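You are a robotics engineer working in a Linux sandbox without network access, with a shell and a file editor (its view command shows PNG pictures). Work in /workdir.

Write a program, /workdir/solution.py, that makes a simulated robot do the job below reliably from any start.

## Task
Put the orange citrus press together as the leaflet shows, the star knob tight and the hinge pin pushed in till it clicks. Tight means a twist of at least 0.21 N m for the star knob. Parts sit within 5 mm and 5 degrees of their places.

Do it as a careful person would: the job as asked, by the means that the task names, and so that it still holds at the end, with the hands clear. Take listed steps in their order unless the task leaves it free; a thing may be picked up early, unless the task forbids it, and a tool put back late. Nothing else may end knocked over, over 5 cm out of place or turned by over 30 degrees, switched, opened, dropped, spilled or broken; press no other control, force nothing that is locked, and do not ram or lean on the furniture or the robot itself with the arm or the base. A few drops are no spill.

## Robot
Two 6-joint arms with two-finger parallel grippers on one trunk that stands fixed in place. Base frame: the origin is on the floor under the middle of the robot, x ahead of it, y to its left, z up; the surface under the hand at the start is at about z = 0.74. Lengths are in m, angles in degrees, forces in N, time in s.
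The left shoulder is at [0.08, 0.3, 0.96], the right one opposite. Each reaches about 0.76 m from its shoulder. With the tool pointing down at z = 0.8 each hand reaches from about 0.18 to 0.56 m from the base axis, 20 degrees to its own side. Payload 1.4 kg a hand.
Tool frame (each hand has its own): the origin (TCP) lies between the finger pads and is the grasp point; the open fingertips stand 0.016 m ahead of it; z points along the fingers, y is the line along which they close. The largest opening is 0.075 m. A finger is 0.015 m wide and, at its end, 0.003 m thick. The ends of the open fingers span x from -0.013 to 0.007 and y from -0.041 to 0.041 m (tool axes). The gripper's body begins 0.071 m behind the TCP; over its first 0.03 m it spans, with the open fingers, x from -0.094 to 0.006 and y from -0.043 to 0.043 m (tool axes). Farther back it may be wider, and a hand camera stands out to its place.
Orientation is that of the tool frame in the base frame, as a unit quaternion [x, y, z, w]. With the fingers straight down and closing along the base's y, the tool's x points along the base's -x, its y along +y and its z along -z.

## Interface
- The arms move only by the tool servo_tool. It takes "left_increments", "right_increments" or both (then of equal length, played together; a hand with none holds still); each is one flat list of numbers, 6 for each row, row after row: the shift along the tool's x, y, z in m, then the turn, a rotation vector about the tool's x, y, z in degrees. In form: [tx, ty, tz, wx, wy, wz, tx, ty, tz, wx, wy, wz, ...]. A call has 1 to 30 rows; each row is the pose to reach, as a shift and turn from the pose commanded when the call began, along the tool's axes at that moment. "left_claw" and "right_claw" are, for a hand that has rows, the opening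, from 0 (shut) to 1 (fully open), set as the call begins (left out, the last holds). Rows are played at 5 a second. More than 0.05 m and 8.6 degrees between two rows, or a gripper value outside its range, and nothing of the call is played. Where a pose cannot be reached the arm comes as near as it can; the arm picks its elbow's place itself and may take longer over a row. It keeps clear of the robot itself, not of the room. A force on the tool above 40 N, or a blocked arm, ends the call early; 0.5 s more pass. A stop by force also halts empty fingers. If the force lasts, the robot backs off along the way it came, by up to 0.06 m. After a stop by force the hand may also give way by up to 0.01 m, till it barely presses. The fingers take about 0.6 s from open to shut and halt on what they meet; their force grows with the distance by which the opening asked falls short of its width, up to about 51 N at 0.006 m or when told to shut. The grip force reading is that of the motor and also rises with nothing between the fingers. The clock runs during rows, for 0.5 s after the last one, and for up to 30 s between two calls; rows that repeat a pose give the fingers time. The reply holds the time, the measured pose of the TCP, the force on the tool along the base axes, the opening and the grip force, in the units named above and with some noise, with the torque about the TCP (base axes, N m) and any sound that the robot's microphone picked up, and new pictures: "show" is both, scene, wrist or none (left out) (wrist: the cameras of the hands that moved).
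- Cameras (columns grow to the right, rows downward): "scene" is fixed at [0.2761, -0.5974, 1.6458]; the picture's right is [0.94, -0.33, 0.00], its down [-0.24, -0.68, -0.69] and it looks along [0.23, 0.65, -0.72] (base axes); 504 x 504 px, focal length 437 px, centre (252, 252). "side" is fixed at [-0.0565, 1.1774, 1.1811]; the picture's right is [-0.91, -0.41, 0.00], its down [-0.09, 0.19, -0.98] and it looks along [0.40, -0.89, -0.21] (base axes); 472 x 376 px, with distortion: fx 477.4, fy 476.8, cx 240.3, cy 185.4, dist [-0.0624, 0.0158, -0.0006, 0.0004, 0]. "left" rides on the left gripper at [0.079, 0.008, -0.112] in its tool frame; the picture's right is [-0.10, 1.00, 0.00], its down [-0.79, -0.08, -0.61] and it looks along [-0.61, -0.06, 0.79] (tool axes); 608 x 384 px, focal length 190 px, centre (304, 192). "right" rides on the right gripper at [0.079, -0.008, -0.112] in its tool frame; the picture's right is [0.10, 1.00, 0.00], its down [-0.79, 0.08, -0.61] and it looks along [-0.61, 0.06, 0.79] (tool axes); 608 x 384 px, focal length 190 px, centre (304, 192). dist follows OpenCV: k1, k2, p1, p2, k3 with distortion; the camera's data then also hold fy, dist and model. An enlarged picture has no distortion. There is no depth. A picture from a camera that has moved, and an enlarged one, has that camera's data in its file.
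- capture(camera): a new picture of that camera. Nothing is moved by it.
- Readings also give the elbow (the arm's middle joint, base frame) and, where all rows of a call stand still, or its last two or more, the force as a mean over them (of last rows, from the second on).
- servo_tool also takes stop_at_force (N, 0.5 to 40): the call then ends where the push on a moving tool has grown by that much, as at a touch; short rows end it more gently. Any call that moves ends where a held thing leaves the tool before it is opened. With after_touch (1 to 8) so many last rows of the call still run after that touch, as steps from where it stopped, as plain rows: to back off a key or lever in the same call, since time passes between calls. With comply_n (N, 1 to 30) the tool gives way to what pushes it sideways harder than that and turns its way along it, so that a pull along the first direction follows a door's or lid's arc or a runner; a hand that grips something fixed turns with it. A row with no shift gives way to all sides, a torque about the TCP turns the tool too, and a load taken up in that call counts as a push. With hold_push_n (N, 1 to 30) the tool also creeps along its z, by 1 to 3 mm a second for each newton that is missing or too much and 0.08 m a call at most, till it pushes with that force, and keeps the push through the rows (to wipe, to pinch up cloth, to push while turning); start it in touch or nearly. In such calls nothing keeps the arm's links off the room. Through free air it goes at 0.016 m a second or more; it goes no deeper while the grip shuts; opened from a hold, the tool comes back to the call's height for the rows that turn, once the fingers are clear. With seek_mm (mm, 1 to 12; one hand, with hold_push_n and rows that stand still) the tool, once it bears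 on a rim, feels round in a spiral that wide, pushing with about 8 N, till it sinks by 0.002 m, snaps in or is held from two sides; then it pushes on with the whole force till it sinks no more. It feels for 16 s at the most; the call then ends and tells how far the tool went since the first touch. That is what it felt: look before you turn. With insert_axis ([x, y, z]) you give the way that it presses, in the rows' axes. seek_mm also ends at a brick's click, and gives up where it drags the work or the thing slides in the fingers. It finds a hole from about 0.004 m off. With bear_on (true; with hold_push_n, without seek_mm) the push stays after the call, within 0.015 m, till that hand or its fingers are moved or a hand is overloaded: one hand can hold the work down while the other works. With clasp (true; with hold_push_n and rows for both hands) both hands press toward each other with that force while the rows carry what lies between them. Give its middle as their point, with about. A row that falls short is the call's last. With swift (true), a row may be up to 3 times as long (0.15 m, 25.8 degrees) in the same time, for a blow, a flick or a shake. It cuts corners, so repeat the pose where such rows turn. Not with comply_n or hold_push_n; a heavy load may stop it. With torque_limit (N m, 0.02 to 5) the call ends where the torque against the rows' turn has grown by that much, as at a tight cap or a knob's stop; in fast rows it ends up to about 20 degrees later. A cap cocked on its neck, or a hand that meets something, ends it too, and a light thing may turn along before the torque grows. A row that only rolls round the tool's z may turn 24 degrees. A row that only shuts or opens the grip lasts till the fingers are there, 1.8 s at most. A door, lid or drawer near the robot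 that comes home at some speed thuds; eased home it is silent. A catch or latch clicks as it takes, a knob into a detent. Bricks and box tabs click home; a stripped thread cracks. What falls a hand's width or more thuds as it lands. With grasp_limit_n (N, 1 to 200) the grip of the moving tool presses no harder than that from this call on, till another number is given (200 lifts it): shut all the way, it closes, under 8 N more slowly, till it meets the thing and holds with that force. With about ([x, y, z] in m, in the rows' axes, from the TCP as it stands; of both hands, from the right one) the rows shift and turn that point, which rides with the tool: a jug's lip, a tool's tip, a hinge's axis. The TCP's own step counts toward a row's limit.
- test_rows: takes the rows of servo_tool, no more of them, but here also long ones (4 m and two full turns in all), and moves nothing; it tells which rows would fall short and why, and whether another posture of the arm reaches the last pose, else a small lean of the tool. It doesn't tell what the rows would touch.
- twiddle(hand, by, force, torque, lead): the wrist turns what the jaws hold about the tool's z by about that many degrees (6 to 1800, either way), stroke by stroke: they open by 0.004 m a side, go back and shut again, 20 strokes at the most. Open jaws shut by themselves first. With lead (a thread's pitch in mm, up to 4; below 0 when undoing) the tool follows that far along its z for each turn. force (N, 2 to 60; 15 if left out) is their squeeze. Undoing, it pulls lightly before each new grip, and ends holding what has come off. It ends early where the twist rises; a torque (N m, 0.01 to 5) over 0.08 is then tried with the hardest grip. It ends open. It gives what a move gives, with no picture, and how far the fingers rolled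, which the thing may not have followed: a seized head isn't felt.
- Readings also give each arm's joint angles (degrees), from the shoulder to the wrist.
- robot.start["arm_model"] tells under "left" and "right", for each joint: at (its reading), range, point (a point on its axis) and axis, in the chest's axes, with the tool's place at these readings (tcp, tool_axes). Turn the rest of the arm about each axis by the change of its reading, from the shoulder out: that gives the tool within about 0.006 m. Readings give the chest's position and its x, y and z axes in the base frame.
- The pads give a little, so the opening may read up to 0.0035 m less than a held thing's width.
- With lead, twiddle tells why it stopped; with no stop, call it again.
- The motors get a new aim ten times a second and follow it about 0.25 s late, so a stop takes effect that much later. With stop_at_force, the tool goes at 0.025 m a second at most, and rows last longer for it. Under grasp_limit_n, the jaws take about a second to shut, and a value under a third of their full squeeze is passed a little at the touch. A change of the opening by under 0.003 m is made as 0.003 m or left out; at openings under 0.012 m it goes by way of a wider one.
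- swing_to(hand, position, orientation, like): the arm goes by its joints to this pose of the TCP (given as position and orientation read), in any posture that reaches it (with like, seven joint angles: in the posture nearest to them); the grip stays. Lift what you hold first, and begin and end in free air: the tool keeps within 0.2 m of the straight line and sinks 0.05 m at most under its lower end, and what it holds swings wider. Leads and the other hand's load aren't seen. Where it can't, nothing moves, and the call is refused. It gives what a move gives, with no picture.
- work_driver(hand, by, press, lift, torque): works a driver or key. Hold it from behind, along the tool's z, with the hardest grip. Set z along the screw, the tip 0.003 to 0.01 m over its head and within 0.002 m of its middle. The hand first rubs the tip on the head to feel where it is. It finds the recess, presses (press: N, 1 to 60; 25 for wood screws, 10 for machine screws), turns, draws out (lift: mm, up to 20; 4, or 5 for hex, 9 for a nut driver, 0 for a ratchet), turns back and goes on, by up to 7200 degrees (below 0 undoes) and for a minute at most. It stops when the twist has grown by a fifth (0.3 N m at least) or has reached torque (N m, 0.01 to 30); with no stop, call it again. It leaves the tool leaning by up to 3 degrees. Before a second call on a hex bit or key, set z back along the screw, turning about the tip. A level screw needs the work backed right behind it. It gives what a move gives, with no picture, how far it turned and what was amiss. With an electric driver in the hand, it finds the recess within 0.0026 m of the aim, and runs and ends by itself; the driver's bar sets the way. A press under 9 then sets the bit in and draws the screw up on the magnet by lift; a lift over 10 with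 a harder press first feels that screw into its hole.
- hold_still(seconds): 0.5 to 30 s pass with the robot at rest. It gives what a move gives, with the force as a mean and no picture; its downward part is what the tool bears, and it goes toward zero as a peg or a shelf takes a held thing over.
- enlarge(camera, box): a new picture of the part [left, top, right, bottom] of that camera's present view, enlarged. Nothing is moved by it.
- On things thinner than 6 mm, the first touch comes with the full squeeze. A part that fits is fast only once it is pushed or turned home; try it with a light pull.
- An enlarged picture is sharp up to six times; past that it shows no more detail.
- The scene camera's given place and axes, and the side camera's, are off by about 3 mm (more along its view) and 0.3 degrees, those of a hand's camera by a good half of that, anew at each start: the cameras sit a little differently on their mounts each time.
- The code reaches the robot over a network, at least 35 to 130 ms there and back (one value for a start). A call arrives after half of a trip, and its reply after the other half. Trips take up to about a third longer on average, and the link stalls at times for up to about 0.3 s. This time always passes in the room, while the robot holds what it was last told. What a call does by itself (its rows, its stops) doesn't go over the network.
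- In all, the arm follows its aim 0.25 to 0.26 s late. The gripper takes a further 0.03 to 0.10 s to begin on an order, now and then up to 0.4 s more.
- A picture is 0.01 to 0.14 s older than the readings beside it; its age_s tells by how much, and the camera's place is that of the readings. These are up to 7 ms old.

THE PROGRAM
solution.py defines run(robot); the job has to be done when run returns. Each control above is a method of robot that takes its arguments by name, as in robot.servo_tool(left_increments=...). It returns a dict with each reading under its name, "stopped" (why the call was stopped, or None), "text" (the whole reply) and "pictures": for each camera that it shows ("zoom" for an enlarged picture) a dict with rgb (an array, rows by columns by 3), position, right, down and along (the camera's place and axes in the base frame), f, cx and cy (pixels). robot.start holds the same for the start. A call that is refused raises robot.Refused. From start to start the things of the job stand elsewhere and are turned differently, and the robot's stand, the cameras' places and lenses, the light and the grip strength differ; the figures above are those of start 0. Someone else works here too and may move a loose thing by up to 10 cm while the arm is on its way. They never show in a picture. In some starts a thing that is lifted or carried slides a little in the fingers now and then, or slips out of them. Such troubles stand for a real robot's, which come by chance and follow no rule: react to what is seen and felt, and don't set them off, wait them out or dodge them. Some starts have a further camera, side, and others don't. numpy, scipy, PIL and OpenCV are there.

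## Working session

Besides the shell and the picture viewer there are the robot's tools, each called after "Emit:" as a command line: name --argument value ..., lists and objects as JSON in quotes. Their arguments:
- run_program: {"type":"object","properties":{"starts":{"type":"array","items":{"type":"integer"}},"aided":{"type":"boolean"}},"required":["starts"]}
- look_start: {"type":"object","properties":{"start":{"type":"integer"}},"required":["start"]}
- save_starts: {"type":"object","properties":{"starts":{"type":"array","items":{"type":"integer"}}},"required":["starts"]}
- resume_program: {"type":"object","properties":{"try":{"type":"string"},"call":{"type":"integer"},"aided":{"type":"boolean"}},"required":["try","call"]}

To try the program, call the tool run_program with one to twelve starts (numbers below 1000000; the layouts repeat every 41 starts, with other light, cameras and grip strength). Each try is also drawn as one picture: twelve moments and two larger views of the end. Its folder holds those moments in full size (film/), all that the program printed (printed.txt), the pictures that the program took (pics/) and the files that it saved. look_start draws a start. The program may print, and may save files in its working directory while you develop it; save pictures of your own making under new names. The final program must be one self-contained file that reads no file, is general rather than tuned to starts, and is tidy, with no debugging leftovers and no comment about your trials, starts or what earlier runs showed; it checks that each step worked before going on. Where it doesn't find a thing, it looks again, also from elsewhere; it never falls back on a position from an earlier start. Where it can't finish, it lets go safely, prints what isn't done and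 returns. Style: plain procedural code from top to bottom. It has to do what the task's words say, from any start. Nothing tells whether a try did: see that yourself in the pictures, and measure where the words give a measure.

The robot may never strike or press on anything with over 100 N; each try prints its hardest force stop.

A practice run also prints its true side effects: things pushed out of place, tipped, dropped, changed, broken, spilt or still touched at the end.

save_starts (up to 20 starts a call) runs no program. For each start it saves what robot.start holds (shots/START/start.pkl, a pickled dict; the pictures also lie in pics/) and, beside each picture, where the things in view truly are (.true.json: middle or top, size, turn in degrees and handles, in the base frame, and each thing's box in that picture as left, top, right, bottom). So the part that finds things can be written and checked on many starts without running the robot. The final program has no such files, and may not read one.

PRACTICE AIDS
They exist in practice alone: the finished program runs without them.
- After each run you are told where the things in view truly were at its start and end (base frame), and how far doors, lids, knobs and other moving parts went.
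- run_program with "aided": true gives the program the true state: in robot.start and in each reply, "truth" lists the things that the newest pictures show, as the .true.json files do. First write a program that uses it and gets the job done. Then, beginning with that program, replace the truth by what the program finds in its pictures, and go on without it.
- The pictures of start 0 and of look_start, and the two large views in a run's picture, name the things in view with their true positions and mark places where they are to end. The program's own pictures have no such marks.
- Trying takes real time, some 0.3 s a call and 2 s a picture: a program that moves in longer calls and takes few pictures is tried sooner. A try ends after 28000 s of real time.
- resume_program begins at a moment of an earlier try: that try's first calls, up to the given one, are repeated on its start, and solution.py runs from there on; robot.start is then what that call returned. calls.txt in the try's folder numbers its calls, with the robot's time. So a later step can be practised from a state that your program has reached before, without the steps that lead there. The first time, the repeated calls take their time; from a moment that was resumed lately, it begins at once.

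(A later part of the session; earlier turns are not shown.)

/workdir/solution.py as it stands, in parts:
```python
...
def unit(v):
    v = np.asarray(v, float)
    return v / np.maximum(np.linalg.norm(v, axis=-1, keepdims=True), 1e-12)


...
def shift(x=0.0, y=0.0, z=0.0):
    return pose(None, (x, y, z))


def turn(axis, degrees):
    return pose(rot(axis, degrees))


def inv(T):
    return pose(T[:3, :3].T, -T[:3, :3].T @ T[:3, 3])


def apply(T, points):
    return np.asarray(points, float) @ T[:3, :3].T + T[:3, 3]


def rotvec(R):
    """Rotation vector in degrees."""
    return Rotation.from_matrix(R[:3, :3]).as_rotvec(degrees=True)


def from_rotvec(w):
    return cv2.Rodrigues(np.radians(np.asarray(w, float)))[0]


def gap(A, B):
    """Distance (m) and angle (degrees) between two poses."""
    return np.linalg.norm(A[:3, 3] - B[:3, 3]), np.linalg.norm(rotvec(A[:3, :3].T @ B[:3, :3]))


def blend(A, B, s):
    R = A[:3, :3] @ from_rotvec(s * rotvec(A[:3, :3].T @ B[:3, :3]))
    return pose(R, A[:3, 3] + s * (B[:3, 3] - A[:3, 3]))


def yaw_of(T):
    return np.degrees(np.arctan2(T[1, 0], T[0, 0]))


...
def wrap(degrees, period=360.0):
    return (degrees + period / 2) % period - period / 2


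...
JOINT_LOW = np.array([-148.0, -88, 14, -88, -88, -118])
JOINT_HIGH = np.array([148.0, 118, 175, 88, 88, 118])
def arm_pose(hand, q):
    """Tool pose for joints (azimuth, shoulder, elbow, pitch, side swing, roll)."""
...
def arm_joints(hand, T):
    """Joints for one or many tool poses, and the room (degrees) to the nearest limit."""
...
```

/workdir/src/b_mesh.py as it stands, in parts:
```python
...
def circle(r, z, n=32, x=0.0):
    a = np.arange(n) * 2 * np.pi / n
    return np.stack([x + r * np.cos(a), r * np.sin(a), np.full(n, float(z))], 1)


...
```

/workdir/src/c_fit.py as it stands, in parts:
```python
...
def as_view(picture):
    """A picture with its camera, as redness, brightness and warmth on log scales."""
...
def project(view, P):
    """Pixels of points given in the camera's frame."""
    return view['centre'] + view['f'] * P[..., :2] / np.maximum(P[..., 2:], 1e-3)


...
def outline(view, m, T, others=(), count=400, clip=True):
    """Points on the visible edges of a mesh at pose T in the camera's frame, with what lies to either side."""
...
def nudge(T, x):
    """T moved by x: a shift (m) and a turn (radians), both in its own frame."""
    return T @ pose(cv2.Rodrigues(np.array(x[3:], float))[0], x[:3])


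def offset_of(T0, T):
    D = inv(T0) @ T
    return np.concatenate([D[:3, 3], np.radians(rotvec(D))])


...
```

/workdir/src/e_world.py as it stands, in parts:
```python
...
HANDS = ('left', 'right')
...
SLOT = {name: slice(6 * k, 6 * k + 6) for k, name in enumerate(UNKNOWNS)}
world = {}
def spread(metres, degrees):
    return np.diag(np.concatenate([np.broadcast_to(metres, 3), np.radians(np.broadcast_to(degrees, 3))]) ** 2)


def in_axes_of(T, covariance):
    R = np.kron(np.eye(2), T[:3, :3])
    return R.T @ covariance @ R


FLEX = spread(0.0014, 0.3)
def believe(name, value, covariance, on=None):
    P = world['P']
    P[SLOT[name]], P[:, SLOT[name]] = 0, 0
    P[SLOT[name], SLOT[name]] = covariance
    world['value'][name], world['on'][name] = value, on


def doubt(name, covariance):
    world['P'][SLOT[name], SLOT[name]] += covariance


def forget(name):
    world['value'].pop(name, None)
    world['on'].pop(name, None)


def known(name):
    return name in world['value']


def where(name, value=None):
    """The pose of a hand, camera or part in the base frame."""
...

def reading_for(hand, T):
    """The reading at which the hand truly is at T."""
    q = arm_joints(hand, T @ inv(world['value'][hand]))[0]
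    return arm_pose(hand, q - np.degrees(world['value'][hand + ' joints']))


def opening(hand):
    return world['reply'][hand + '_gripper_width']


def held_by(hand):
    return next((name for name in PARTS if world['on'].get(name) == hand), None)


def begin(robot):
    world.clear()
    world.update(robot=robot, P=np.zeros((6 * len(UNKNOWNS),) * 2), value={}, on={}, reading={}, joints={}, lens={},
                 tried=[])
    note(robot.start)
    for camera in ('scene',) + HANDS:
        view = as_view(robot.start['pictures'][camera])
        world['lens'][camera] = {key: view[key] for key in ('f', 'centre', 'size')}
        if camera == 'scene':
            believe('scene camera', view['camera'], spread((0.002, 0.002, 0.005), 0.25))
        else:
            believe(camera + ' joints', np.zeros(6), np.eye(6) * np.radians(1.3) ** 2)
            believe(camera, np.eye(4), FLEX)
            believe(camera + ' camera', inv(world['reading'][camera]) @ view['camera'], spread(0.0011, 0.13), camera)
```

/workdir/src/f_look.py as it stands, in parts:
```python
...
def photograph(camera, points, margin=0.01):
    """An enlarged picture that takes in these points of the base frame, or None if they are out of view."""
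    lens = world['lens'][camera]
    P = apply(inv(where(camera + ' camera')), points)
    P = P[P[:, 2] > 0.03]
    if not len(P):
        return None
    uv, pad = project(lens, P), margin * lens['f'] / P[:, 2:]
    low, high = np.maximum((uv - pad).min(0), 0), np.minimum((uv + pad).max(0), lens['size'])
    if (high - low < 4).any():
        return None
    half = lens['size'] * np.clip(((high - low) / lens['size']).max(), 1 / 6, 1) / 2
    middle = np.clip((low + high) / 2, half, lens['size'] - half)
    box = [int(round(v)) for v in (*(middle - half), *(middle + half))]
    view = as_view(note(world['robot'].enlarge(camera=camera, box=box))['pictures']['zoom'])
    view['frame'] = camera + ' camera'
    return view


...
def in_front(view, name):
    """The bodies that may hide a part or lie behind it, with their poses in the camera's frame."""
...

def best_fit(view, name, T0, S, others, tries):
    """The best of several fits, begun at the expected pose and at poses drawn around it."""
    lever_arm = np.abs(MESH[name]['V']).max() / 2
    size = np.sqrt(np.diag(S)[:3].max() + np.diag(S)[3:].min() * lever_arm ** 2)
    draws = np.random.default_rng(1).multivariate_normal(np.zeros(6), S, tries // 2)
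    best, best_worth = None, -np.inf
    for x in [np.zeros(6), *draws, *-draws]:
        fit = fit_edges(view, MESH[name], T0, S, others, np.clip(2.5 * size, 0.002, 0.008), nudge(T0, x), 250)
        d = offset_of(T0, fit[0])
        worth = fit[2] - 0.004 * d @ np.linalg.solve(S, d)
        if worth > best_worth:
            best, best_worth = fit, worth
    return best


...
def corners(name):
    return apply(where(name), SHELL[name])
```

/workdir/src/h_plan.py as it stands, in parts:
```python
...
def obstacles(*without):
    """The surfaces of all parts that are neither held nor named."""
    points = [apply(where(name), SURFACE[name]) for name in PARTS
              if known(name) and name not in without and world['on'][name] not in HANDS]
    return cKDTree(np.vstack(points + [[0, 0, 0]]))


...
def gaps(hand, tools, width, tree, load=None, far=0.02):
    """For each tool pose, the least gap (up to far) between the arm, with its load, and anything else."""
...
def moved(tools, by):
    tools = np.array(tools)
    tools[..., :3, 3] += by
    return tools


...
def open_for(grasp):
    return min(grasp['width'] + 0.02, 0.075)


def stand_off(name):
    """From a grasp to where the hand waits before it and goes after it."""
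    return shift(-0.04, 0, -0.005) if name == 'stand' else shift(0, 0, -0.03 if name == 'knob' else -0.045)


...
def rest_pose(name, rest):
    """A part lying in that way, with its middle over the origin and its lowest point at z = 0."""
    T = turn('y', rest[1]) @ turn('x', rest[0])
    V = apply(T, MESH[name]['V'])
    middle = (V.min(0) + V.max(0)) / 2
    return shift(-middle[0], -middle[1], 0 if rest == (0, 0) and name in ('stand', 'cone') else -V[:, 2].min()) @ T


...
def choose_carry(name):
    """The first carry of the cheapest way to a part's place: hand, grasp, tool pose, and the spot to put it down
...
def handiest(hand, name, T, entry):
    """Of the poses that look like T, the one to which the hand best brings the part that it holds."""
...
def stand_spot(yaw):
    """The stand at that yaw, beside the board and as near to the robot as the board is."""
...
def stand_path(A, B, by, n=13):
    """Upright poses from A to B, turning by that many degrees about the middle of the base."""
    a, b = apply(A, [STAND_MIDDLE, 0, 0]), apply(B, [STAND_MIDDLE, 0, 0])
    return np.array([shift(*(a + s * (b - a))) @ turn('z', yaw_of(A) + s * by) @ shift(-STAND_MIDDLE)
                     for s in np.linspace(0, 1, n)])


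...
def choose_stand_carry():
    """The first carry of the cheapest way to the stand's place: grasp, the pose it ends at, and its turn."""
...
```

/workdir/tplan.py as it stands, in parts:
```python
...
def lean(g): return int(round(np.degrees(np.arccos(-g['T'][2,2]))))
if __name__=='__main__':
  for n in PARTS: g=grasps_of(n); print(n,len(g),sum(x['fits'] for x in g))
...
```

```bash
cd /workdir; cat > src/i_move.py <<'E'


# ---------------------------------------------------------------- moving

PARKED = {'left': np.array([125.0, -10, 110, 75, 0, 0]), 'right': np.array([-125.0, -10, 110, 75, 0, 0])}


class Trouble(Exception):
    """Something went otherwise than planned; the step is to be begun again."""


def servo(hand, readings, width=None, **options):
    """One call: the hand goes through these readings, counted from where it reads now."""
    steps = inv(world['reading'][hand]) @ np.array(readings)
    options[hand + '_increments'] = [float(v) for D in steps for v in (*D[:3, 3], *rotvec(D))]
    if width is not None:
        options[hand + '_claw'] = float(np.clip(width / 0.075, 0, 1))
    return note(world['robot'].servo_tool(**options))


def follow(hand, path, pace=1.0, width=None, **options):
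    """Goes through a list of true poses, easing in and out. At pace 1 a row is 35 mm or 7 degrees at most.

    Tells whether it got to the end without a stop."""
    path = [world['reading'][hand]] + [reading_for(hand, T) for T in path]
    along = np.cumsum([0] + [max(np.array(gap(A, B)) / (0.035, 7)) / pace + 1e-9 for A, B in zip(path, path[1:])])
    count = int(np.ceil(along[-1] + min(2, along[-1])))
    marks = np.cumsum(np.minimum(1, np.minimum(np.arange(1, count + 1), np.arange(count, 0, -1)) / 2.5))
    marks = np.interp(marks / marks[-1] * along[-1], along, np.arange(len(path)))
    rows = [blend(path[k], path[k + 1], s - k) for s in marks for k in [min(int(s), len(path) - 2)]]
    for first in range(0, len(rows), 30):
        distance, angle = gap(world['reading'][hand], rows[first])
        if distance > 0.12 or angle > 25:
            return False
        n = int(max(distance / 0.04, angle / 7.5))
        chunk = [blend(world['reading'][hand], rows[first], (k + 1) / (n + 1)) for k in range(n)] + rows[first:first + 30]
        for part in (chunk[:n], chunk[n:]):
            if part and servo(hand, part, width, **options)['stopped']:
                return False
    return True


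def glide(hand, T, pace=0.4, width=None, **options):
    return follow(hand, [blend(where(hand), T, s) for s in (0.25, 0.5, 0.75, 1)], pace, width, **options)


def settle(hand, T, within=0.0008, times=3):
    """Corrects the hand's pose, since the soft joints come to rest a little off."""
    for _ in range(times):
        distance, angle = gap(where(hand), T)
        if distance < within and angle < 800 * within:
            return True
        glide(hand, T, 0.3)
    return gap(where(hand), T)[0] < 2 * within


def grip(hand, width):
    for _ in range(2):
        servo(hand, [world['reading'][hand]] * 3, width)
        if width == 0 or abs(opening(hand) - width) < 0.004:
            break
    return opening(hand)


def load_of(hand):
    name = held_by(hand)
    return None if name is None else apply(world['value'][name], SHELL[name])


def find_path(hand, goal, width):
    """Tool poses to the goal, straight in the joints or by way of higher postures, that keep clear of everything."""
    tree, load = obstacles(), load_of(hand)
    start, end = arm_joints(hand, np.array([where(hand), goal]))[0]
    at_ends = gaps(hand, np.array([where(hand), goal]), width, tree, load) - 0.002
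    dice = np.random.default_rng(0)
    ways = [[start, end]]
    for size in np.repeat(np.geomspace(4, 45, 12), 30):
        vias = []
        for s in ([dice.uniform(0, 1)], [dice.uniform(0, 0.25), dice.uniform(0.75, 1)])[dice.integers(2)]:
            q = start + s * (end - start) + size * dice.normal(size=6) * (0.4, 0.3, 0.3, 0.5, 0.3, 0.3)
            q += size * dice.uniform(0, 1) * np.array([0, -1, 0, 1, 0, 0])
            vias.append(np.clip(q, JOINT_LOW + (4, 40, 20, 4, 4, 4), JOINT_HIGH - (4, 4, 25, 4, 4, 4)))
        ways.append([start, *vias, end])
    best, best_lack = None, np.inf
    for way in ways:
        q = np.vstack([np.linspace(a, b, int(np.abs((b - a) * (1, 1, 1, 0.6, 0.6, 0.5)).max() / 2) + 2)[1:]
                       for a, b in zip(way, way[1:])])
        tools = np.array([arm_pose(hand, x) for x in q])
        went = np.cumsum(np.linalg.norm(np.diff(tools[:, :3, 3], axis=0, prepend=where(hand)[None, :3, 3]), axis=1))
        wanted = np.minimum(0.02, np.minimum(at_ends[0] + 0.15 * went, at_ends[1] + 0.15 * (went[-1] - went)))
        for some in (slice(None, None, 5), slice(None)):
            lack = (wanted[some] - gaps(hand, tools[some], width, tree, load)).max()
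            if lack >= best_lack:
                break
        else:
            best, best_lack = tools, lack
            if lack <= 0:
                break
    return best if best_lack < 0.008 else None


def travel(hand, goal, width=None):
    """Brings the hand to a pose through free air."""
    path = find_path(hand, goal, max(opening(hand), width or 0))
    if path is None:
        raise Trouble('there is no clear way for the ' + hand + ' arm')
    if not follow(hand, path, 0.8 if held_by(hand) else 1.0, width):
        raise Trouble('the ' + hand + ' arm was stopped on its way')


def park(hand):
    """Swings an idle arm out of the other's way and out of the scene camera's view."""
    if abs(world['joints'][hand][0] - PARKED[hand][0]) > 10:
        travel(hand, arm_pose(hand, PARKED[hand]))


def other(hand):
    return HANDS[1 - HANDS.index(hand)]
E
cat > src/j_steps.py <<'E'


# ---------------------------------------------------------------- taking and putting down

SLIDE = spread((0.003, 0.001, 0.003), (2, 7, 2))


def lying(name, T):
    """How surely a part that was put down at T lies there."""
    if name == 'stand':
        return in_axes_of(T, spread((0.005, 0.005, 0.0004), (0.12, 0.12, 3)))
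    return in_axes_of(T, spread((0.004, 0.004, 0.002), (3, 3, 6)))


def look_at(hand, name, unless=None):
    return measure(photograph(hand, corners(name), 0.015), name, unless)


def look_at_held(hand, name):
    """Measures how a part sits in the fingers."""
    doubt(name, in_axes_of(world['value'][name], SLIDE / 50))
    return look_at(hand, name, in_axes_of(world['value'][name], SLIDE))


def check_held(hand, name, grasp):
    if opening(hand) < max(grasp['width'] - 0.008, 0.0004):
        forget(name)
        raise Trouble('the ' + TITLE[name] + ' is not in the fingers')


def take(hand, name, grasp):
    """Looks at a part from close by and shuts the fingers on it."""
    park(other(hand))
    world['tried'].append((name, hand, grasp['T']))
    planned = where(name)
    travel(hand, planned @ grasp['T'] @ stand_off(name), open_for(grasp))
    for _ in range(3):
        if not look_at(hand, name, lying(name, where(name))):
            forget(name)
            raise Trouble('the ' + TITLE[name] + ' is not where it was')
        waiting = where(name) @ grasp['T'] @ stand_off(name)
        if gap(where(hand), waiting)[0] < 0.004 and gap(where(hand), waiting)[1] < 3:
            break
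        glide(hand, waiting)
    tool = where(name) @ grasp['T']
    if not glide(hand, tool @ blend(np.eye(4), stand_off(name), 0.1), 0.35, stop_at_force=20):
        glide(hand, tool @ stand_off(name))
        raise Trouble('the fingers met something on the way to the ' + TITLE[name])
    settle(hand, tool, 0.001, 2)
    seat = inv(where(hand)) @ where(name)
    grip(hand, 0)
    # The jaws centre the part and square it up; along the fingers it stays as it was met.
    off = offset_of(grasp['T'], inv(seat)) * (1, 0, 1, 0, 1, 0)
    seat = inv(nudge(grasp['T'], off))
    believe(name, seat, in_axes_of(seat, spread((0.0012, 0.0008, 0.0012), (1, 2, 1.5))), hand)
    check_held(hand, name, grasp)


def let_go(hand, name, grasp):
    grip(hand, min(opening(hand) + 0.012, 0.075))


def lift(hand, name, grasp):
    glide(hand, moved(where(hand), LIFT * UP))
    check_held(hand, name, grasp)
    if not look_at_held(hand, name):
        print('in-hand look failed', name)


def put_down(hand, name, grasp, spot):
    """Puts a part on the board, for another grasp."""
    spot = handiest(hand, name, spot, LIFT * UP)
    travel(hand, moved(spot, LIFT * UP) @ inv(world['value'][name]))
    check_held(hand, name, grasp)
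    look_at_held(hand, name)
    settle(hand, moved(spot, 0.012 * UP) @ inv(world['value'][name]), 0.002, 1)
    glide(hand, spot @ inv(world['value'][name]), 0.15, stop_at_force=12)
    let_go(hand, name, grasp)
    believe(name, spot, lying(name, spot))
    glide(hand, where(hand) @ stand_off(name))
    if not look_at(hand, name, lying(name, spot)):
        forget(name)


def move_stand():
    choice = choose_stand_carry()
    if choice is None:
        raise Trouble('the stand is out of reach')
    grasp, spot, by = choice
    start = where('stand')
    take('left', 'stand', grasp)
    seat = world['value']['stand']
    by += wrap(yaw_of(start) - yaw_of(where('stand')))
    path = moved(stand_path(where('stand'), spot, by) @ inv(seat), STAND_LIFT * UP)
    glide('left', path[0], 0.2)
    settle('left', path[0], 0.003, 2)
    look_at_held('left', 'stand')
    follow('left', path, 0.5)
    check_held('left', 'stand', grasp)
    look_at_held('left', 'stand')
    settle('left', moved(spot, 0.01 * UP) @ inv(world['value']['stand']), 0.002, 2)
    glide('left', moved(spot, -0.003 * UP) @ inv(world['value']['stand']), 0.1)
    grip('left', open_for(grasp))
    believe('stand', spot, lying('stand', spot))
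    glide('left', spot @ grasp['T'] @ stand_off('stand'))
    if not look_at('left', 'stand', lying('stand', spot)):
        forget('stand')


# ---------------------------------------------------------------- fitting

def line_up(hand, name, place, entry):
    """Brings a held part to the start of its way in, looking at it and at the stand."""
    def tool(extra=0.0):
        return where('stand') @ shift(*(entry + extra * unit(entry))) @ place @ inv(world['value'][name])

    travel(hand, tool(0.006))
    for _ in range(3):
        focus = np.vstack([corners(name), apply(where('stand') @ place, SHELL[name])])
        view = photograph(hand, focus, 0.02)
        doubt(name, in_axes_of(world['value'][name], SLIDE / 50))
        measure(view, name, in_axes_of(world['value'][name], SLIDE))
        for part in PARTS[:PARTS.index(name)]:
            measure(view, part)
        distance, angle = gap(where(hand), tool())
        settle(hand, tool())
        if distance < 0.002 and angle < 1:
            break


def fit(hand, name, grasp):
    entry = np.array(ENTRY[name], float)
    place = inv(where('stand')) @ handiest(hand, name, where('stand') @ PLACE[name], where('stand')[:3, :3] @ entry)
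    line_up(hand, name, place, entry)
    check_held(hand, name, grasp)
    home = where('stand') @ place @ inv(world['value'][name])
    glide(hand, home, 0.15, stop_at_force=15)
    print(name, 'short by', np.round(1000 * (inv(where('stand') @ place) @ where(name))[:3, 3], 1))
    let_go(hand, name, grasp)
    believe(name, place, spread(0.001, 1.5), 'stand')
    glide(hand, where(hand) @ stand_off(name))
    look_at(hand, name, spread(0.004, 5))


def install(name):
    for _ in range(4):
        choice = choose_carry(name)
        if choice is None:
            raise Trouble('no hand can take the ' + TITLE[name])
        hand, grasp, spot = choice
        take(hand, name, grasp)
        lift(hand, name, grasp)
        if spot is None:
            return fit(hand, name, grasp)
        put_down(hand, name, grasp, spot)
E
cat > src/y_debug.py <<'E'


# ================================================================ debug only
import time, pickle, traceback, copy, os
np.set_printoptions(precision=2, suppress=True, linewidth=220)
LOGF = open('log.txt', 'w', buffering=1)
DBG = dict(n=0, calls=0, truth={}, tiles=[], sheet=0)
TN = dict(ring='ring arm', head='fork head', lever='press lever', pin='hinge pin', knob='star knob', cone='reamer cone', funnel='juice funnel', stand='citrus press stand')
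def log(*a): print(*a, file=LOGF)
def _centre(n):
    V = MESH[n]['V']; lo = V.min(0)
    if n in ('stand', 'cone'): lo[2] = 0
    return (V.max(0) + lo) / 2
def _err(n):
    t = DBG['truth'].get(TN.get(n))
    if t is None or not known(n): return ''
    T = where(n)
    per = dict(funnel=1e-9, cone=15, knob=60).get(n, 360)
    return 'err %s yaw %.1f' % (1000 * (apply(T, _centre(n)) - t['centre']), wrap(yaw_of(T) - t.get('yaw', 0) - (90 if n == 'pin' else 0), per))
_note = note
def note(reply):
    tr = reply.get('truth')
    if tr: DBG['truth'] = {t['name']: t for t in tr} if isinstance(tr, list) else tr
    _note(reply)
    if reply is not world['robot'].start:
        DBG['calls'] += 1
        with open('states.pkl', 'ab') as f:
            pickle.dump((DBG['calls'], {k: v for k, v in world.items() if k in ('value', 'on', 'lens', 'tried', 'joints', 'reading')}, world['P'].astype(np.float64) if DBG.get('keepP') else None), f)
    for k in reply:
        if 'sound' in k or 'heard' in k: log('   SOUND', k, reply[k])
    return reply
_servo = servo
def servo(hand, readings, width=None, **options):
    r = _servo(hand, readings, width, **options)
    D = world['reading'][hand]; B = readings[-1]
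    log('  #%d servo %s n%d %s%s t%.0f off %s %.1fdeg F%s w%.1f %s' % (DBG['calls'], hand[0], len(readings), '' if width is None else 'w=%.0f ' % (1000 * width), options or '', r['time_s'],
        1000 * (D - B)[:3, 3], gap(D, B)[1], r[hand + '_wrist_force'], 1000 * opening(hand), r['stopped'] or ''))
    return r
def _overlay(view, name, label, col):
    img = view['rgb'][..., ::-1].copy()
    T = inv(where(view['frame'])) @ where(name)
    s = outline(view, MESH[name], T, in_front(view, name), 150)
    if s is not None:
        for u, v in project(view, apply(T, s['points'])):
            cv2.circle(img, (int(round(u * 16)), int(round(v * 16))), 18, col, -1, cv2.LINE_AA, 4)
    cv2.putText(img, label, (4, 22), 0, .7, (0, 0, 0), 4); cv2.putText(img, label, (4, 22), 0, .7, col, 2)
    return img
_measure = measure
def measure(view, name, *a, **k):
    if view is None or not known(name):
        log('  measure', name, 'no view'); return False
    T0 = inv(where(view['frame'])) @ where(name); t = time.time()
    ok = _measure(view, name, *a, **k)
    T1 = inv(where(view['frame'])) @ where(name)
    DBG['n'] += 1
    log('  m%03d #%d %s %s ok=%d score %.2f moved %s %s | %s | %.1fs' % (DBG['n'], DBG['calls'], view['frame'][:5], name, ok, world['seen'], 1000 * offset_of(T0, T1)[:3], np.degrees(offset_of(T0, T1)[3:]), _err(name), time.time() - t))
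    cv2.imwrite('m%03d.jpg' % DBG['n'], _overlay(view, name, '%d %s %.2f' % (DBG['n'], name, world['seen']), (0, 255, 0) if ok else (0, 0, 255)), [1, 80])
    return ok
def _traced(name):
    f = globals()[name]
    def g(*a, **k):
        short = [x if isinstance(x, str) else ('lean%.0f w%.0f' % (np.degrees(np.arccos(-x['T'][2, 2])), 1000 * x['width']) if isinstance(x, dict) and 'T' in x else '.') for x in a]
        log('%s(%s) #%d' % (name, ' '.join(short), DBG['calls'])); t = time.process_time()
        r = f(*a, **k)
        if name.startswith(('choose', 'find', 'search')): log('   cpu %.1fs cost %.1f' % (time.process_time() - t, world.get('cost', 0)))
        return r
    globals()[name] = g
for _n in 'take lift put_down move_stand line_up fit choose_carry choose_stand_carry park let_go find survey screw_on click_pin seated push_in'.split():
    if _n in globals(): _traced(_n)
E
cat > src/z_aided.py <<'E'

def run(robot):
    begin(robot)
    tr = DBG['truth']
    try:
        for hand in HANDS:
            glide(hand, moved(where(hand), (1.0 - where(hand)[2, 3]) * UP))
        for n in PARTS:
            t = tr[TN[n]]; c = t['centre']
            T = shift(c[0], c[1], BOARD_TOP if n != 'stand' and c[2] - MESH[n]['V'][:, 2].ptp() / 2 > 0.744 else TABLE) if False else None
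            h = np.ptp(MESH[n]['V'][:, 2]) / 2
            T = shift(c[0], c[1], TABLE if n == 'stand' else c[2] - h) @ turn('z', t['yaw'] + (90 if n == 'pin' else 30 if n == 'knob' else 0)) @ rest_pose(n, (0, 0))
            believe(n, T, lying(n, T))
        b = [t for t in tr.values() if 'size' in t and abs(max(t['size']) - .36) < .01][0]
        believe('board', shift(*b['centre'][:2], TABLE) @ turn('z', wrap(b['yaw'], 90)), spread(.003, 1))
        for k in range(3):
            move_stand()
            if abs(yaw_of(where('stand'))) < 8 and gap(where('stand'), stand_spot(0))[0] < 0.02: break
        for n in PARTS[1:5]:
            install(n)
    except Exception:
        log(traceback.format_exc()); print(traceback.format_exc()[-300:])
    log('joints', np.degrees(world['value']['left joints']), np.degrees(world['value']['right joints']))
E
cat > mk.sh <<'E'
#!/bin/bash
# usage: mk.sh [extra files...]  -> solution.py
cd /workdir/src; cat $(ls [a-w]_*.py) "$@" > ../solution.py; python3 -c "import ast;ast.parse(open('/workdir/solution.py').read())"; wc -l ../solution.py
E
./mk.sh y_debug.py z_aided.py; python3 - <<'E'
import pickle
L=pickle.load(open('/workdir/runs/007_start4/log.pkl','rb'))
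t=L[0][2]['truth']; print(type(t), str(t)[:400])
Tr=pickle.load(open('/workdir/truth.pkl','rb'))
for s in (1,5,6,7,8,9,13,14,18,22): print(s,[ (n,round(Tr[s][n]['centre'][2],3)) for n in ('juice funnel','press lever','star knob')],Tr[s]['citrus press stand']['yaw'],len(Tr[s]))
E
```

```text
1417 ../solution.py
<class 'list'> [{'name': 'citrus press stand', 'centre': [0.552, 0.111, 0.85], 'size': [0.182, 0.116, 0.22], 'yaw': 21.0, 'tilt': 0, 'foot_top_z': [0.74, 0.96]}, {'name': 'ring arm', 'centre': [0.475, -0.119, 0.767], 'size': [0.151, 0.098, 0.036], 'yaw': -89.0, 'tilt': 0, 'foot_top_z': [0.749, 0.785]}, {'name': 'juice funnel', 'centre': [0.624, -0.351, 0.774], 'size': [0.094, 0.094, 0.05], 'yaw': -40.0, 'tilt': 
1 [('juice funnel', 0.774), ('press lever', 0.786), ('star knob', 0.76)] -7.0 16
5 [('juice funnel', 0.769), ('press lever', 0.786), ('star knob', 0.76)] 98.0 16
6 [('juice funnel', 0.774), ('press lever', 0.786), ('star knob', 0.76)] -174.0 15
7 [('juice funnel', 0.769), ('press lever', 0.786), ('star knob', 0.76)] -147.0 16
8 [('juice funnel', 0.774), ('press lever', 0.786), ('star knob', 0.76)] -1.0 16
9 [('juice funnel', 0.774), ('press lever', 0.786), ('star knob', 0.76)] 14.0 16
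13 [('juice funnel', 0.769), ('press lever', 0.786), ('star knob', 0.76)] -17.0 16
14 [('juice funnel', 0.774), ('press lever', 0.786), ('star knob', 0.76)] 157.0 16
18 [('juice funnel', 0.774), ('press lever', 0.786), ('star knob', 0.76)] 106.0 15
22 [('juice funnel', 0.774), ('press lever', 0.786), ('star knob', 0.76)] 159.0 16
```

Emit:
run_program --starts '[1,6,8,14]' --aided true

```text
start 1: the program ran to its end; ended at 12 s after 5 calls; force stops 0; side effects: none; picture: runs/009_start1/film.png
truly, at the start (base frame, m): citrus press stand middle [0.426, 0.183, 0.85], turned -7.0 degrees; ring arm middle [0.445, -0.019, 0.767], turned -90.0 degrees; juice funnel middle [0.602, -0.222, 0.774], turned 7.0 degrees; reamer cone middle [0.354, -0.225, 0.769], turned 3.0 degrees; fork head middle [0.35, 0.043, 0.767], turned -90.0 degrees; press lever middle [0.59, 0.053, 0.786], turned -83.0 degrees; star knob middle [0.348, -0.13, 0.76], turned -90.0 degrees; hinge pin middle [0.345, -0.045, 0.759], turned -90.0 degrees; parts board middle [0.46, -0.09, 0.744], turned -90.0 degrees; dried pineapple packet middle [0.35, 0.355, 0.753], turned -82.0 degrees; vent cap middle [0.47, -0.325, 0.75], turned -90.0 degrees; candied ginger tin middle [0.46, 0.358, 0.753], turned -105.0 degrees; filler cap middle [0.33, 0.44, 0.749], turned -90.0 degrees; berry bar middle [0.565, 0.35, 0.75], turned -96.0 degrees; chard marker middle [0.415, 0.475, 0.775], turned -90.0 degrees; drying tray middle [0.372, -0.49, 0.756], turned -90.0 degrees
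truly, at the end (base frame, m): citrus press stand middle [0.426, 0.183, 0.85], turned -7.0 degrees; ring arm middle [0.445, -0.019, 0.767], turned -90.0 degrees; juice funnel middle [0.602, -0.222, 0.774], turned 7.0 degrees; reamer cone middle [0.354, -0.225, 0.769], turned 3.0 degrees; fork head middle [0.35, 0.043, 0.767], turned -90.0 degrees; press lever middle [0.59, 0.053, 0.786], turned -83.0 degrees; star knob middle [0.348, -0.13, 0.76], turned -90.0 degrees; hinge pin middle [0.345, -0.045, 0.759], turned -90.0 degrees; dried pineapple packet middle [0.35, 0.355, 0.753], turned -82.0 degrees; candied ginger tin middle [0.46, 0.358, 0.753], turned -105.0 degrees; parts board middle [0.46, -0.09, 0.744], turned -90.0 degrees; berry bar middle [0.565, 0.35, 0.75], turned -96.0 degrees; filler cap middle [0.33, 0.44, 0.749], turned -90.0 degrees; chard marker middle [0.415, 0.475, 0.775], turned -90.0 degrees; kale marker middle [0.465, 0.475, 0.775], turned -90.0 degrees; lamp post middle [0.581, 0.448, 0.835], turned -90.0 degrees
", line 1349, in note
    _note(reply)
    ~~~~~^^^^^^^
  File "solution.py", line 598, in note
    reading = pose(Rotation.from_quat(reply[hand + '_orientation']).as_matrix(), reply[hand + '_position'])
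                                      ~~~~~^^^^^^^^^^^^^^^^^^^^^^^
KeyError: 'left_orientation'

start 6: the program ran to its end; ended at 12 s after 5 calls; force stops 0; side effects: none; picture: runs/009_start6/film.png
truly, at the start (base frame, m): citrus press stand middle [0.455, 0.22, 0.85], turned -174.0 degrees; ring arm middle [0.433, 0.025, 0.767], turned -91.0 degrees; juice funnel middle [0.57, -0.179, 0.774], turned 178.0 degrees; reamer cone middle [0.446, -0.179, 0.769], turned -66.0 degrees; fork head middle [0.339, 0.088, 0.767], turned -91.0 degrees; press lever middle [0.548, 0.007, 0.786], turned -91.0 degrees; star knob middle [0.322, -0.136, 0.76], turned -107.0 degrees; hinge pin middle [0.333, 0.0, 0.759], turned -91.0 degrees; parts board middle [0.447, -0.047, 0.744], turned -91.0 degrees; dried pineapple packet middle [0.35, 0.405, 0.753], turned -82.0 degrees; vent cap middle [0.47, -0.275, 0.75], turned -90.0 degrees; candied ginger tin middle [0.46, 0.408, 0.753], turned -105.0 degrees; filler cap middle [0.33, 0.49, 0.749], turned -90.0 degrees; berry bar middle [0.565, 0.4, 0.75], turned -96.0 degrees; chard marker middle [0.415, 0.525, 0.775], turned -90.0 degrees
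truly, at the end (base frame, m): citrus press stand middle [0.455, 0.22, 0.85], turned -174.0 degrees; ring arm middle [0.433, 0.025, 0.767], turned -91.0 degrees; juice funnel middle [0.57, -0.179, 0.774], turned 178.0 degrees; reamer cone middle [0.446, -0.179, 0.769], turned -66.0 degrees; fork head middle [0.339, 0.088, 0.767], turned -91.0 degrees; press lever middle [0.548, 0.007, 0.786], turned -91.0 degrees; star knob middle [0.322, -0.136, 0.76], turned -107.0 degrees; hinge pin middle [0.333, 0.0, 0.759], turned -91.0 degrees; berry bar middle [0.565, 0.4, 0.75], turned -96.0 degrees; candied ginger tin middle [0.46, 0.408, 0.753], turned -105.0 degrees; leaflet middle [0.752, 0.368, 0.873], turned -85.0 degrees; parts board middle [0.447, -0.047, 0.744], turned -91.0 degrees; dried pineapple packet middle [0.35, 0.405, 0.753], turned -82.0 degrees; lamp post middle [0.581, 0.498, 0.835], turned -90.0 degrees; basil marker middle [0.515, 0.525, 0.775], turned -90.0 degrees; kale marker middle [0.465, 0.525, 0.775], turned -90.0 degrees
", line 1349, in note
    _note(reply)
    ~~~~~^^^^^^^
  File "solution.py", line 598, in note
    reading = pose(Rotation.from_quat(reply[hand + '_orientation']).as_matrix(), reply[hand + '_position'])
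                                      ~~~~~^^^^^^^^^^^^^^^^^^^^^^^
KeyError: 'left_orientation'

start 8: the program ran to its end; ended at 12 s after 5 calls; force stops 0; side effects: none; picture: runs/009_start8/film.png
truly, at the start (base frame, m): citrus press stand middle [0.451, 0.283, 0.85], turned -1.0 degrees; ring arm middle [0.44, 0.05, 0.767], turned -104.0 degrees; juice funnel middle [0.497, -0.16, 0.774], turned -104.0 degrees; reamer cone middle [0.388, -0.103, 0.769], turned -104.0 degrees; fork head middle [0.362, 0.132, 0.767], turned -104.0 degrees; press lever middle [0.548, 0.008, 0.786], turned -104.0 degrees; star knob middle [0.316, -0.003, 0.76], turned 69.0 degrees; hinge pin middle [0.337, 0.048, 0.759], turned -104.0 degrees; dried pineapple packet middle [0.3, 0.405, 0.753], turned -82.0 degrees; parts board middle [0.438, -0.023, 0.744], turned -104.0 degrees; candied ginger tin middle [0.41, 0.408, 0.753], turned -105.0 degrees; filler cap middle [0.28, 0.49, 0.749], turned -90.0 degrees; chard marker middle [0.365, 0.525, 0.775], turned -90.0 degrees; vent cap middle [0.42, -0.275, 0.75], turned -90.0 degrees; berry bar middle [0.515, 0.4, 0.75], turned -96.0 degrees; kale marker middle [0.415, 0.525, 0.775], turned -90.0 degrees
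truly, at the end (base frame, m): citrus press stand middle [0.451, 0.283, 0.85], turned -1.0 degrees; ring arm middle [0.44, 0.05, 0.767], turned -104.0 degrees; juice funnel middle [0.497, -0.16, 0.774], turned -104.0 degrees; reamer cone middle [0.388, -0.103, 0.769], turned -104.0 degrees; fork head middle [0.362, 0.132, 0.767], turned -104.0 degrees; press lever middle [0.548, 0.008, 0.786], turned -104.0 degrees; star knob middle [0.316, -0.003, 0.76], turned 69.0 degrees; hinge pin middle [0.337, 0.048, 0.759], turned -104.0 degrees; candied ginger tin middle [0.41, 0.408, 0.753], turned -105.0 degrees; dried pineapple packet middle [0.3, 0.405, 0.753], turned -82.0 degrees; berry bar middle [0.515, 0.4, 0.75], turned -96.0 degrees; lamp post middle [0.531, 0.498, 0.835], turned -90.0 degrees; kale marker middle [0.415, 0.525, 0.775], turned -90.0 degrees; chard marker middle [0.365, 0.525, 0.775], turned -90.0 degrees; basil marker middle [0.465, 0.525, 0.775], turned -90.0 degrees; filler cap middle [0.28, 0.49, 0.749], turned -90.0 degrees
", line 1349, in note
    _note(reply)
    ~~~~~^^^^^^^
  File "solution.py", line 598, in note
    reading = pose(Rotation.from_quat(reply[hand + '_orientation']).as_matrix(), reply[hand + '_position'])
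                                      ~~~~~^^^^^^^^^^^^^^^^^^^^^^^
KeyError: 'left_orientation'

start 14: the program ran to its end; ended at 11 s after 5 calls; force stops 0; side effects: none; picture: runs/009_start14/film.png
truly, at the start (base frame, m): citrus press stand middle [0.288, 0.218, 0.85], turned 157.0 degrees; ring arm middle [0.319, -0.021, 0.767], turned -91.0 degrees; juice funnel middle [0.474, -0.205, 0.774], turned 87.0 degrees; reamer cone middle [0.246, -0.215, 0.769], turned -158.0 degrees; fork head middle [0.225, 0.043, 0.767], turned -91.0 degrees; press lever middle [0.433, -0.039, 0.786], turned -91.0 degrees; star knob middle [0.217, -0.089, 0.76], turned -167.0 degrees; hinge pin middle [0.218, -0.044, 0.759], turned -91.0 degrees; parts board middle [0.332, -0.092, 0.744], turned -91.0 degrees; candied ginger tin middle [0.36, 0.358, 0.753], turned -105.0 degrees; dried pineapple packet middle [0.25, 0.355, 0.753], turned -82.0 degrees; berry bar middle [0.465, 0.35, 0.75], turned -96.0 degrees; lamp post middle [0.481, 0.448, 0.835], turned -90.0 degrees; kale marker middle [0.365, 0.475, 0.775], turned -90.0 degrees; chard marker middle [0.315, 0.475, 0.775], turned -90.0 degrees; basil marker middle [0.415, 0.475, 0.775], turned -90.0 degrees
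truly, at the end (base frame, m): citrus press stand middle [0.336, 0.184, 0.85], turned 155.0 degrees; ring arm middle [0.319, -0.021, 0.767], turned -91.0 degrees; juice funnel middle [0.474, -0.205, 0.774], turned 87.0 degrees; reamer cone middle [0.246, -0.215, 0.769], turned -158.0 degrees; fork head middle [0.225, 0.043, 0.767], turned -91.0 degrees; press lever middle [0.433, -0.039, 0.786], turned -91.0 degrees; star knob middle [0.217, -0.089, 0.76], turned -167.0 degrees; hinge pin middle [0.218, -0.044, 0.759], turned -91.0 degrees; candied ginger tin middle [0.36, 0.358, 0.753], turned -105.0 degrees; dried pineapple packet middle [0.25, 0.355, 0.753], turned -82.0 degrees; berry bar middle [0.465, 0.35, 0.75], turned -96.0 degrees; lamp post middle [0.481, 0.448, 0.835], turned -90.0 degrees; kale marker middle [0.365, 0.475, 0.775], turned -90.0 degrees; chard marker middle [0.315, 0.475, 0.775], turned -90.0 degrees; basil marker middle [0.415, 0.475, 0.775], turned -90.0 degrees; filler cap middle [0.23, 0.44, 0.749], turned -90.0 degrees
", line 1349, in note
    _note(reply)
    ~~~~~^^^^^^^
  File "solution.py", line 598, in note
    reading = pose(Rotation.from_quat(reply[hand + '_orientation']).as_matrix(), reply[hand + '_position'])
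                                      ~~~~~^^^^^^^^^^^^^^^^^^^^^^^
KeyError: 'left_orientation'
```

```bash
cd /workdir; cat runs/009_start14/log.txt | head -20; ls runs/009_start14 runs/009_start14/film; cat runs/009_start14/calls.txt
```

```text
  #1 servo l n3  t1 off [-0.1  0.1 -0.6] 0.1deg F[-2.5, -1.3, -0.7] w74.9 
  #2 servo r n3  t2 off [ 0.8  0.5 -0.6] 0.1deg F[-2.4, -1.2, -1.9] w74.9 
move_stand() #2
choose_stand_carry() #2
   cpu 0.1s cost 1.0
take(left stand lean0 w20) #2
park(right) #2
  #3 servo r n24  t8 off [-1.3  -0.46  1.24] 0.2deg F[-0.4, -3.6, 1.6] w74.9 
  #4 servo l n12 w=40  t11 off [-1.61 -0.05 -0.1 ] 0.4deg F[4.2, -0.3, 1.2] w40.2 
Traceback (most recent call last):
  File "solution.py", line 1411, in run
    move_stand()
    ~~~~~~~~~~^^
  File "solution.py", line 1389, in g
    r = f(*a, **k)
  File "solution.py", line 1261, in move_stand
    take('left', 'stand', grasp)
    ~~~~^^^^^^^^^^^^^^^^^^^^^^^^
  File "solution.py", line 1389, in g
    r = f(*a, **k)
runs/009_start14:
calls.txt
film
film.png
log.txt
pics
printed.txt
solution.py
states.pkl

runs/009_start14/film:
00_0s.png
01_0s.png
02_0s.png
03_8s.png
04_8s.png
05_8s.png
06_8s.png
07_8s.png
08_8s.png
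09_11s.png
10_11s.png
11_11s.png
1 1.2 s servo_tool
2 2.4 s servo_tool
3 8.0 s servo_tool
4 11.1 s servo_tool
5 11.2 s enlarge
```

View /workdir/runs/009_start14/film.png

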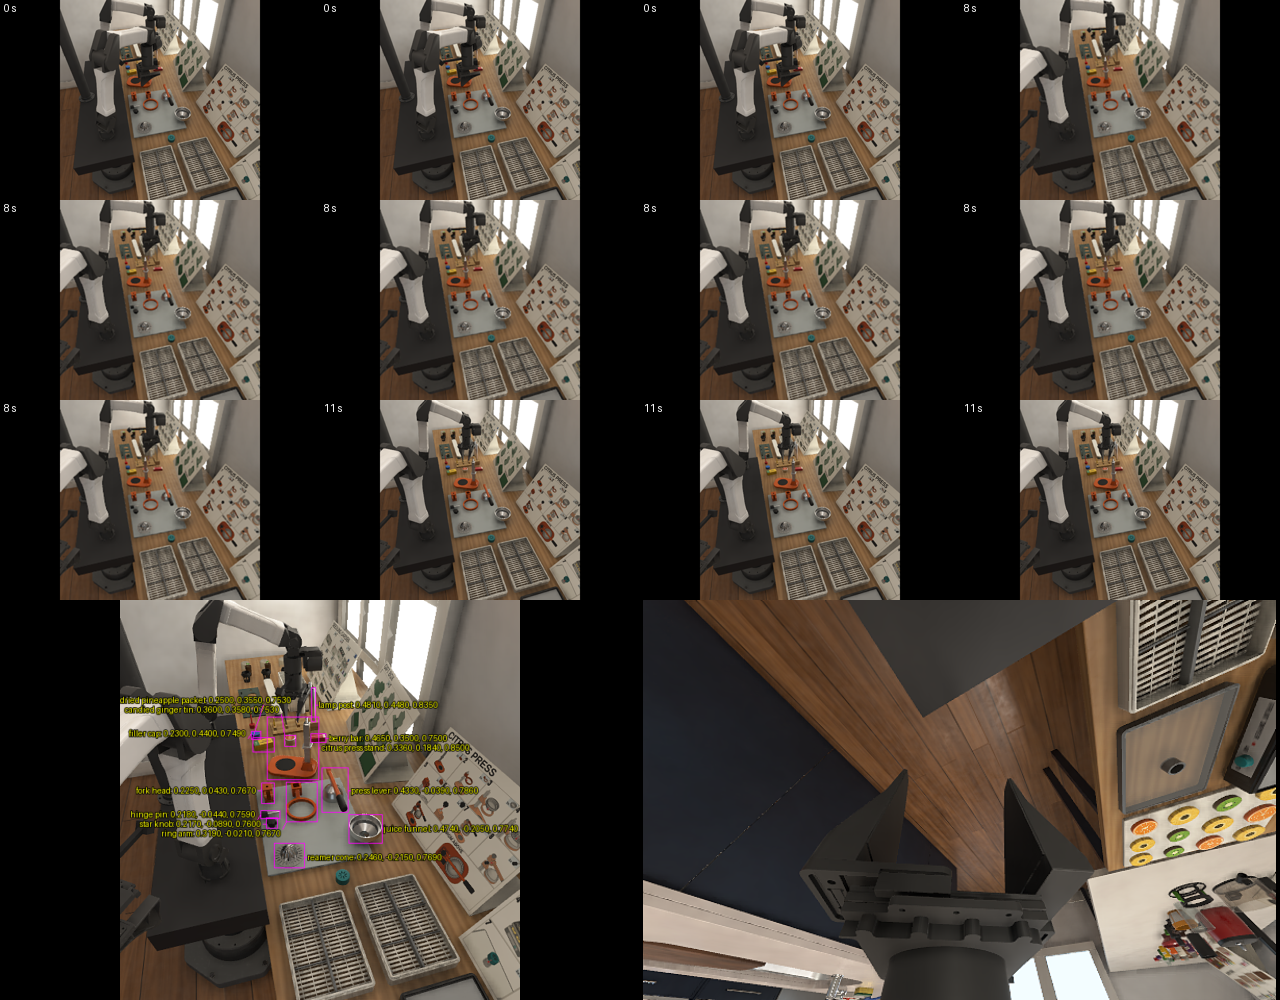

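```bash
cd /workdir; python3 - <<'E'
s=open('/workdir/src/e_world.py').read()
a=s.index('def note(reply):'); b=s.index('def reading_for')
s=s[:a]+'''def note_reading(hand, reading):
    """Takes in where a hand reads. The farther its arm went, the less is known of its flex."""
    q = arm_joints(hand, reading)[0]
    went = np.linalg.norm(q - world['joints'].get(hand, q))
    world['reading'][hand], world['joints'][hand] = reading, q
    if went > 0.3:
        kept = np.exp(-went / 150)
        world['value'][hand] = blend(np.eye(4), world['value'][hand], kept)
        world['P'][SLOT[hand]] *= kept
        world['P'][:, SLOT[hand]] *= kept
        doubt(hand, (1 - kept ** 2) * FLEX)


def note(reply):
    world['reply'] = reply
    for hand in HANDS:
        note_reading(hand, pose(Rotation.from_quat(reply[hand + '_orientation']).as_matrix(), reply[hand + '_position']))
    return reply


'''+s[b:]
s=s.replace("""            believe(camera + ' camera', inv(world['reading'][camera]) @ view['camera'], spread(0.0011, 0.13), camera)
""","""            world['lens'][camera]['mount'] = mount = inv(world['reading'][camera]) @ view['camera']
            believe(camera + ' camera', mount, spread(0.0011, 0.13), camera)
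""")
open('/workdir/src/e_world.py','w').write(s)
s=open('/workdir/src/f_look.py').read()
s=s.replace("""    view = as_view(note(world['robot'].enlarge(camera=camera, box=box))['pictures']['zoom'])
    view['frame'] = camera + ' camera'
    return view
""","""    return enlarged(camera, box)


def enlarged(camera, box):
    view = as_view(world['robot'].enlarge(camera=camera, box=box)['pictures']['zoom'])
    view['frame'] = camera + ' camera'
    if camera in HANDS:
        note_reading(camera, view['camera'] @ inv(world['lens'][camera]['mount']))
    return view
""")
open('/workdir/src/f_look.py','w').write(s)
s=open('/workdir/src/y_debug.py').read()
a=s.index('_note = note'); b=s.index('_servo = servo')
s=s[:a]+'''class _Spy:
    def __init__(s, robot):
        s.robot, s.start, s.Refused = robot, robot.start, robot.Refused
        s.got(robot.start)
    def got(s, reply):
        tr = reply.get('truth')
        if tr: DBG['truth'].update({t['name']: t for t in tr})
        for k in reply:
            if k not in DBG.setdefault('keys', set(reply)) and k not in ('pictures', 'truth') and 'joints allow' not in k and 'mean force' not in k: log('   EXTRA', k, reply[k])
        return reply
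    def __getattr__(s, name):
        def call(**k):
            with open('states.pkl', 'ab') as f:
                pickle.dump((DBG['calls'], {k: v for k, v in world.items() if k not in ('robot', 'reply', 'P')}, world['P'].astype(np.float32) if name == 'servo_tool' and False else None), f)
            DBG['calls'] += 1
            return s.got(getattr(s.robot, name)(**k))
        return call
_begin = begin
def begin(robot): _begin(_Spy(robot))
'''+s[b:]
open('/workdir/src/y_debug.py','w').write(s)
E
cat > fake.py <<'E'
"""Kinematic stub: catches Python errors in the flow. usage: fake.py START"""
import sys,os,pickle,numpy as np,json
from scipy.spatial.transform import Rotation
os.makedirs('/tmp/fk',exist_ok=True); os.chdir('/tmp/fk'); os.system('rm -f /tmp/fk/*')
G={'__name__':'sol'}; exec(compile(open('/workdir/solution.py').read(),'solution.py','exec'),G)
pose,inv,from_rotvec,gap=G['pose'],G['inv'],G['from_rotvec'],G['gap']
s=int(sys.argv[1])
class Robot:
    class Refused(Exception): pass
    def __init__(r):
        r.start=pickle.load(open(f'/workdir/shots/{s}/start.pkl','rb'))
        r.start['truth']=list(pickle.load(open('/workdir/truth.pkl','rb'))[s].values())
        r.T={h:pose(Rotation.from_quat(r.start[h+'_orientation']).as_matrix(),r.start[h+'_position']) for h in('left','right')}
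        r.w=dict(left=.075,right=.075); r.t=0
        r.cam={c:pose(np.array([p['right'],p['down'],p['along']]).T,p['position']) for c,p in r.start['pictures'].items()}
        r.mount={h:inv(r.T[h])@r.cam[h] for h in r.T}
    def reply(r):
        d=dict(stopped=None,text='click',time_s=r.t)
        for h in r.T: d.update({h+'_position':r.T[h][:3,3].tolist(),h+'_orientation':Rotation.from_matrix(r.T[h][:3,:3]).as_quat().tolist(),h+'_gripper_width':r.w[h],h+'_wrist_force':[0,0,0],h+'_ft_torque':[0,0,0],h+'_gripper_force':0})
        return d
    def servo_tool(r,**k):
        for h in r.T:
            if h+'_increments' in k:
                rows=np.array(k[h+'_increments']).reshape(-1,6); assert 1<=len(rows)<=30; prev=np.eye(4)
                for x in rows:
                    D=pose(from_rotvec(x[3:]),x[:3]); d,a=gap(prev,D); assert d<=.05 and a<=8.6,(d,a); prev=D
                r.T[h]=r.T[h]@prev; r.t+=.2*len(rows)+.5
                if h+'_claw' in k: r.w[h]=k[h+'_claw']*.075 or max(r.w[h]-.02,.002)
        return r.reply()
    def hold_still(r,**k): return r.reply()
    def twiddle(r,**k): return r.reply()
    def enlarge(r,camera,box):
        p=dict(r.start['pictures'][camera]); C=r.cam[camera] if camera=='scene' else r.T[camera]@r.mount[camera]
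        z=p['rgb'].shape[1]/(box[2]-box[0])
        p.update(position=C[:3,3],right=C[:3,0],down=C[:3,1],along=C[:3,2],f=p['f']*z,cx=(p['cx']-box[0])*z,cy=(p['cy']-box[1])*z)
        return dict(pictures=dict(zoom=p))
G['best_fit']=lambda view,name,T0,S,others,tries:(T0,np.eye(6)*1e5,.8)
G['run'](Robot())
os.system('tail -%s log.txt'%(sys.argv[2] if len(sys.argv)>2 else 3))
E
./mk.sh y_debug.py z_aided.py; time python3 fake.py 6; grep -v '^  ' /tmp/fk/log.txt | tr '\n' ' '
```

```text
1434 ../solution.py
  #102 servo l n6  t180 off [ 0. -0.  0.] 0.0deg F[0, 0, 0] w45.0 
  m048 #103 left  head ok=1 score 0.80 moved [0. 0. 0.] [0. 0. 0.] | err [-28.46 141.41 163.  ] yaw 91.0 | 0.0s
joints [0. 0. 0. 0. 0. 0.] [0. 0. 0. 0. 0. 0.]
ring short by [-0.  0.  0.]
funnel short by [ 0. -0.  0.]
cone short by [ 0. -0. -0.]
head short by [ 0. -0.  0.]
move_stand() #2 choose_stand_carry() #2 take(left stand lean20 w20) #2 park(right) #2 choose_carry(ring) #18 take(left ring lean4 w14) #18 park(right) #18 lift(left ring lean4 w14) #24 fit(left ring lean4 w14) #26 line_up(left ring . .) #26 let_go(left ring lean4 w14) #31 choose_carry(funnel) #34 take(right funnel lean50 w5) #34 park(left) #34 lift(right funnel lean50 w5) #40 fit(right funnel lean50 w5) #42 line_up(right funnel . .) #42 let_go(right funnel lean50 w5) #47 choose_carry(cone) #50 take(left cone lean45 w49) #50 park(right) #50 lift(left cone lean45 w49) #58 fit(left cone lean45 w49) #60 line_up(left cone . .) #60 let_go(left cone lean45 w49) #65 choose_carry(head) #68 take(right head lean15 w33) #68 park(left) #68 lift(right head lean15 w33) #76 put_down(right head lean15 w33 .) #78 let_go(right head lean15 w33) #82 choose_carry(head) #85 take(left head lean30 w33) #85 park(right) #85 lift(left head lean30 w33) #93 fit(left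 head lean30 w33) #95 line_up(left head . .) #95 let_go(left head lean30 w33) #100 joints [0. 0. 0. 0. 0. 0.] [0. 0. 0. 0. 0. 0.] 
real	0m9.282s
user	0m10.320s
sys	0m0.254s
```

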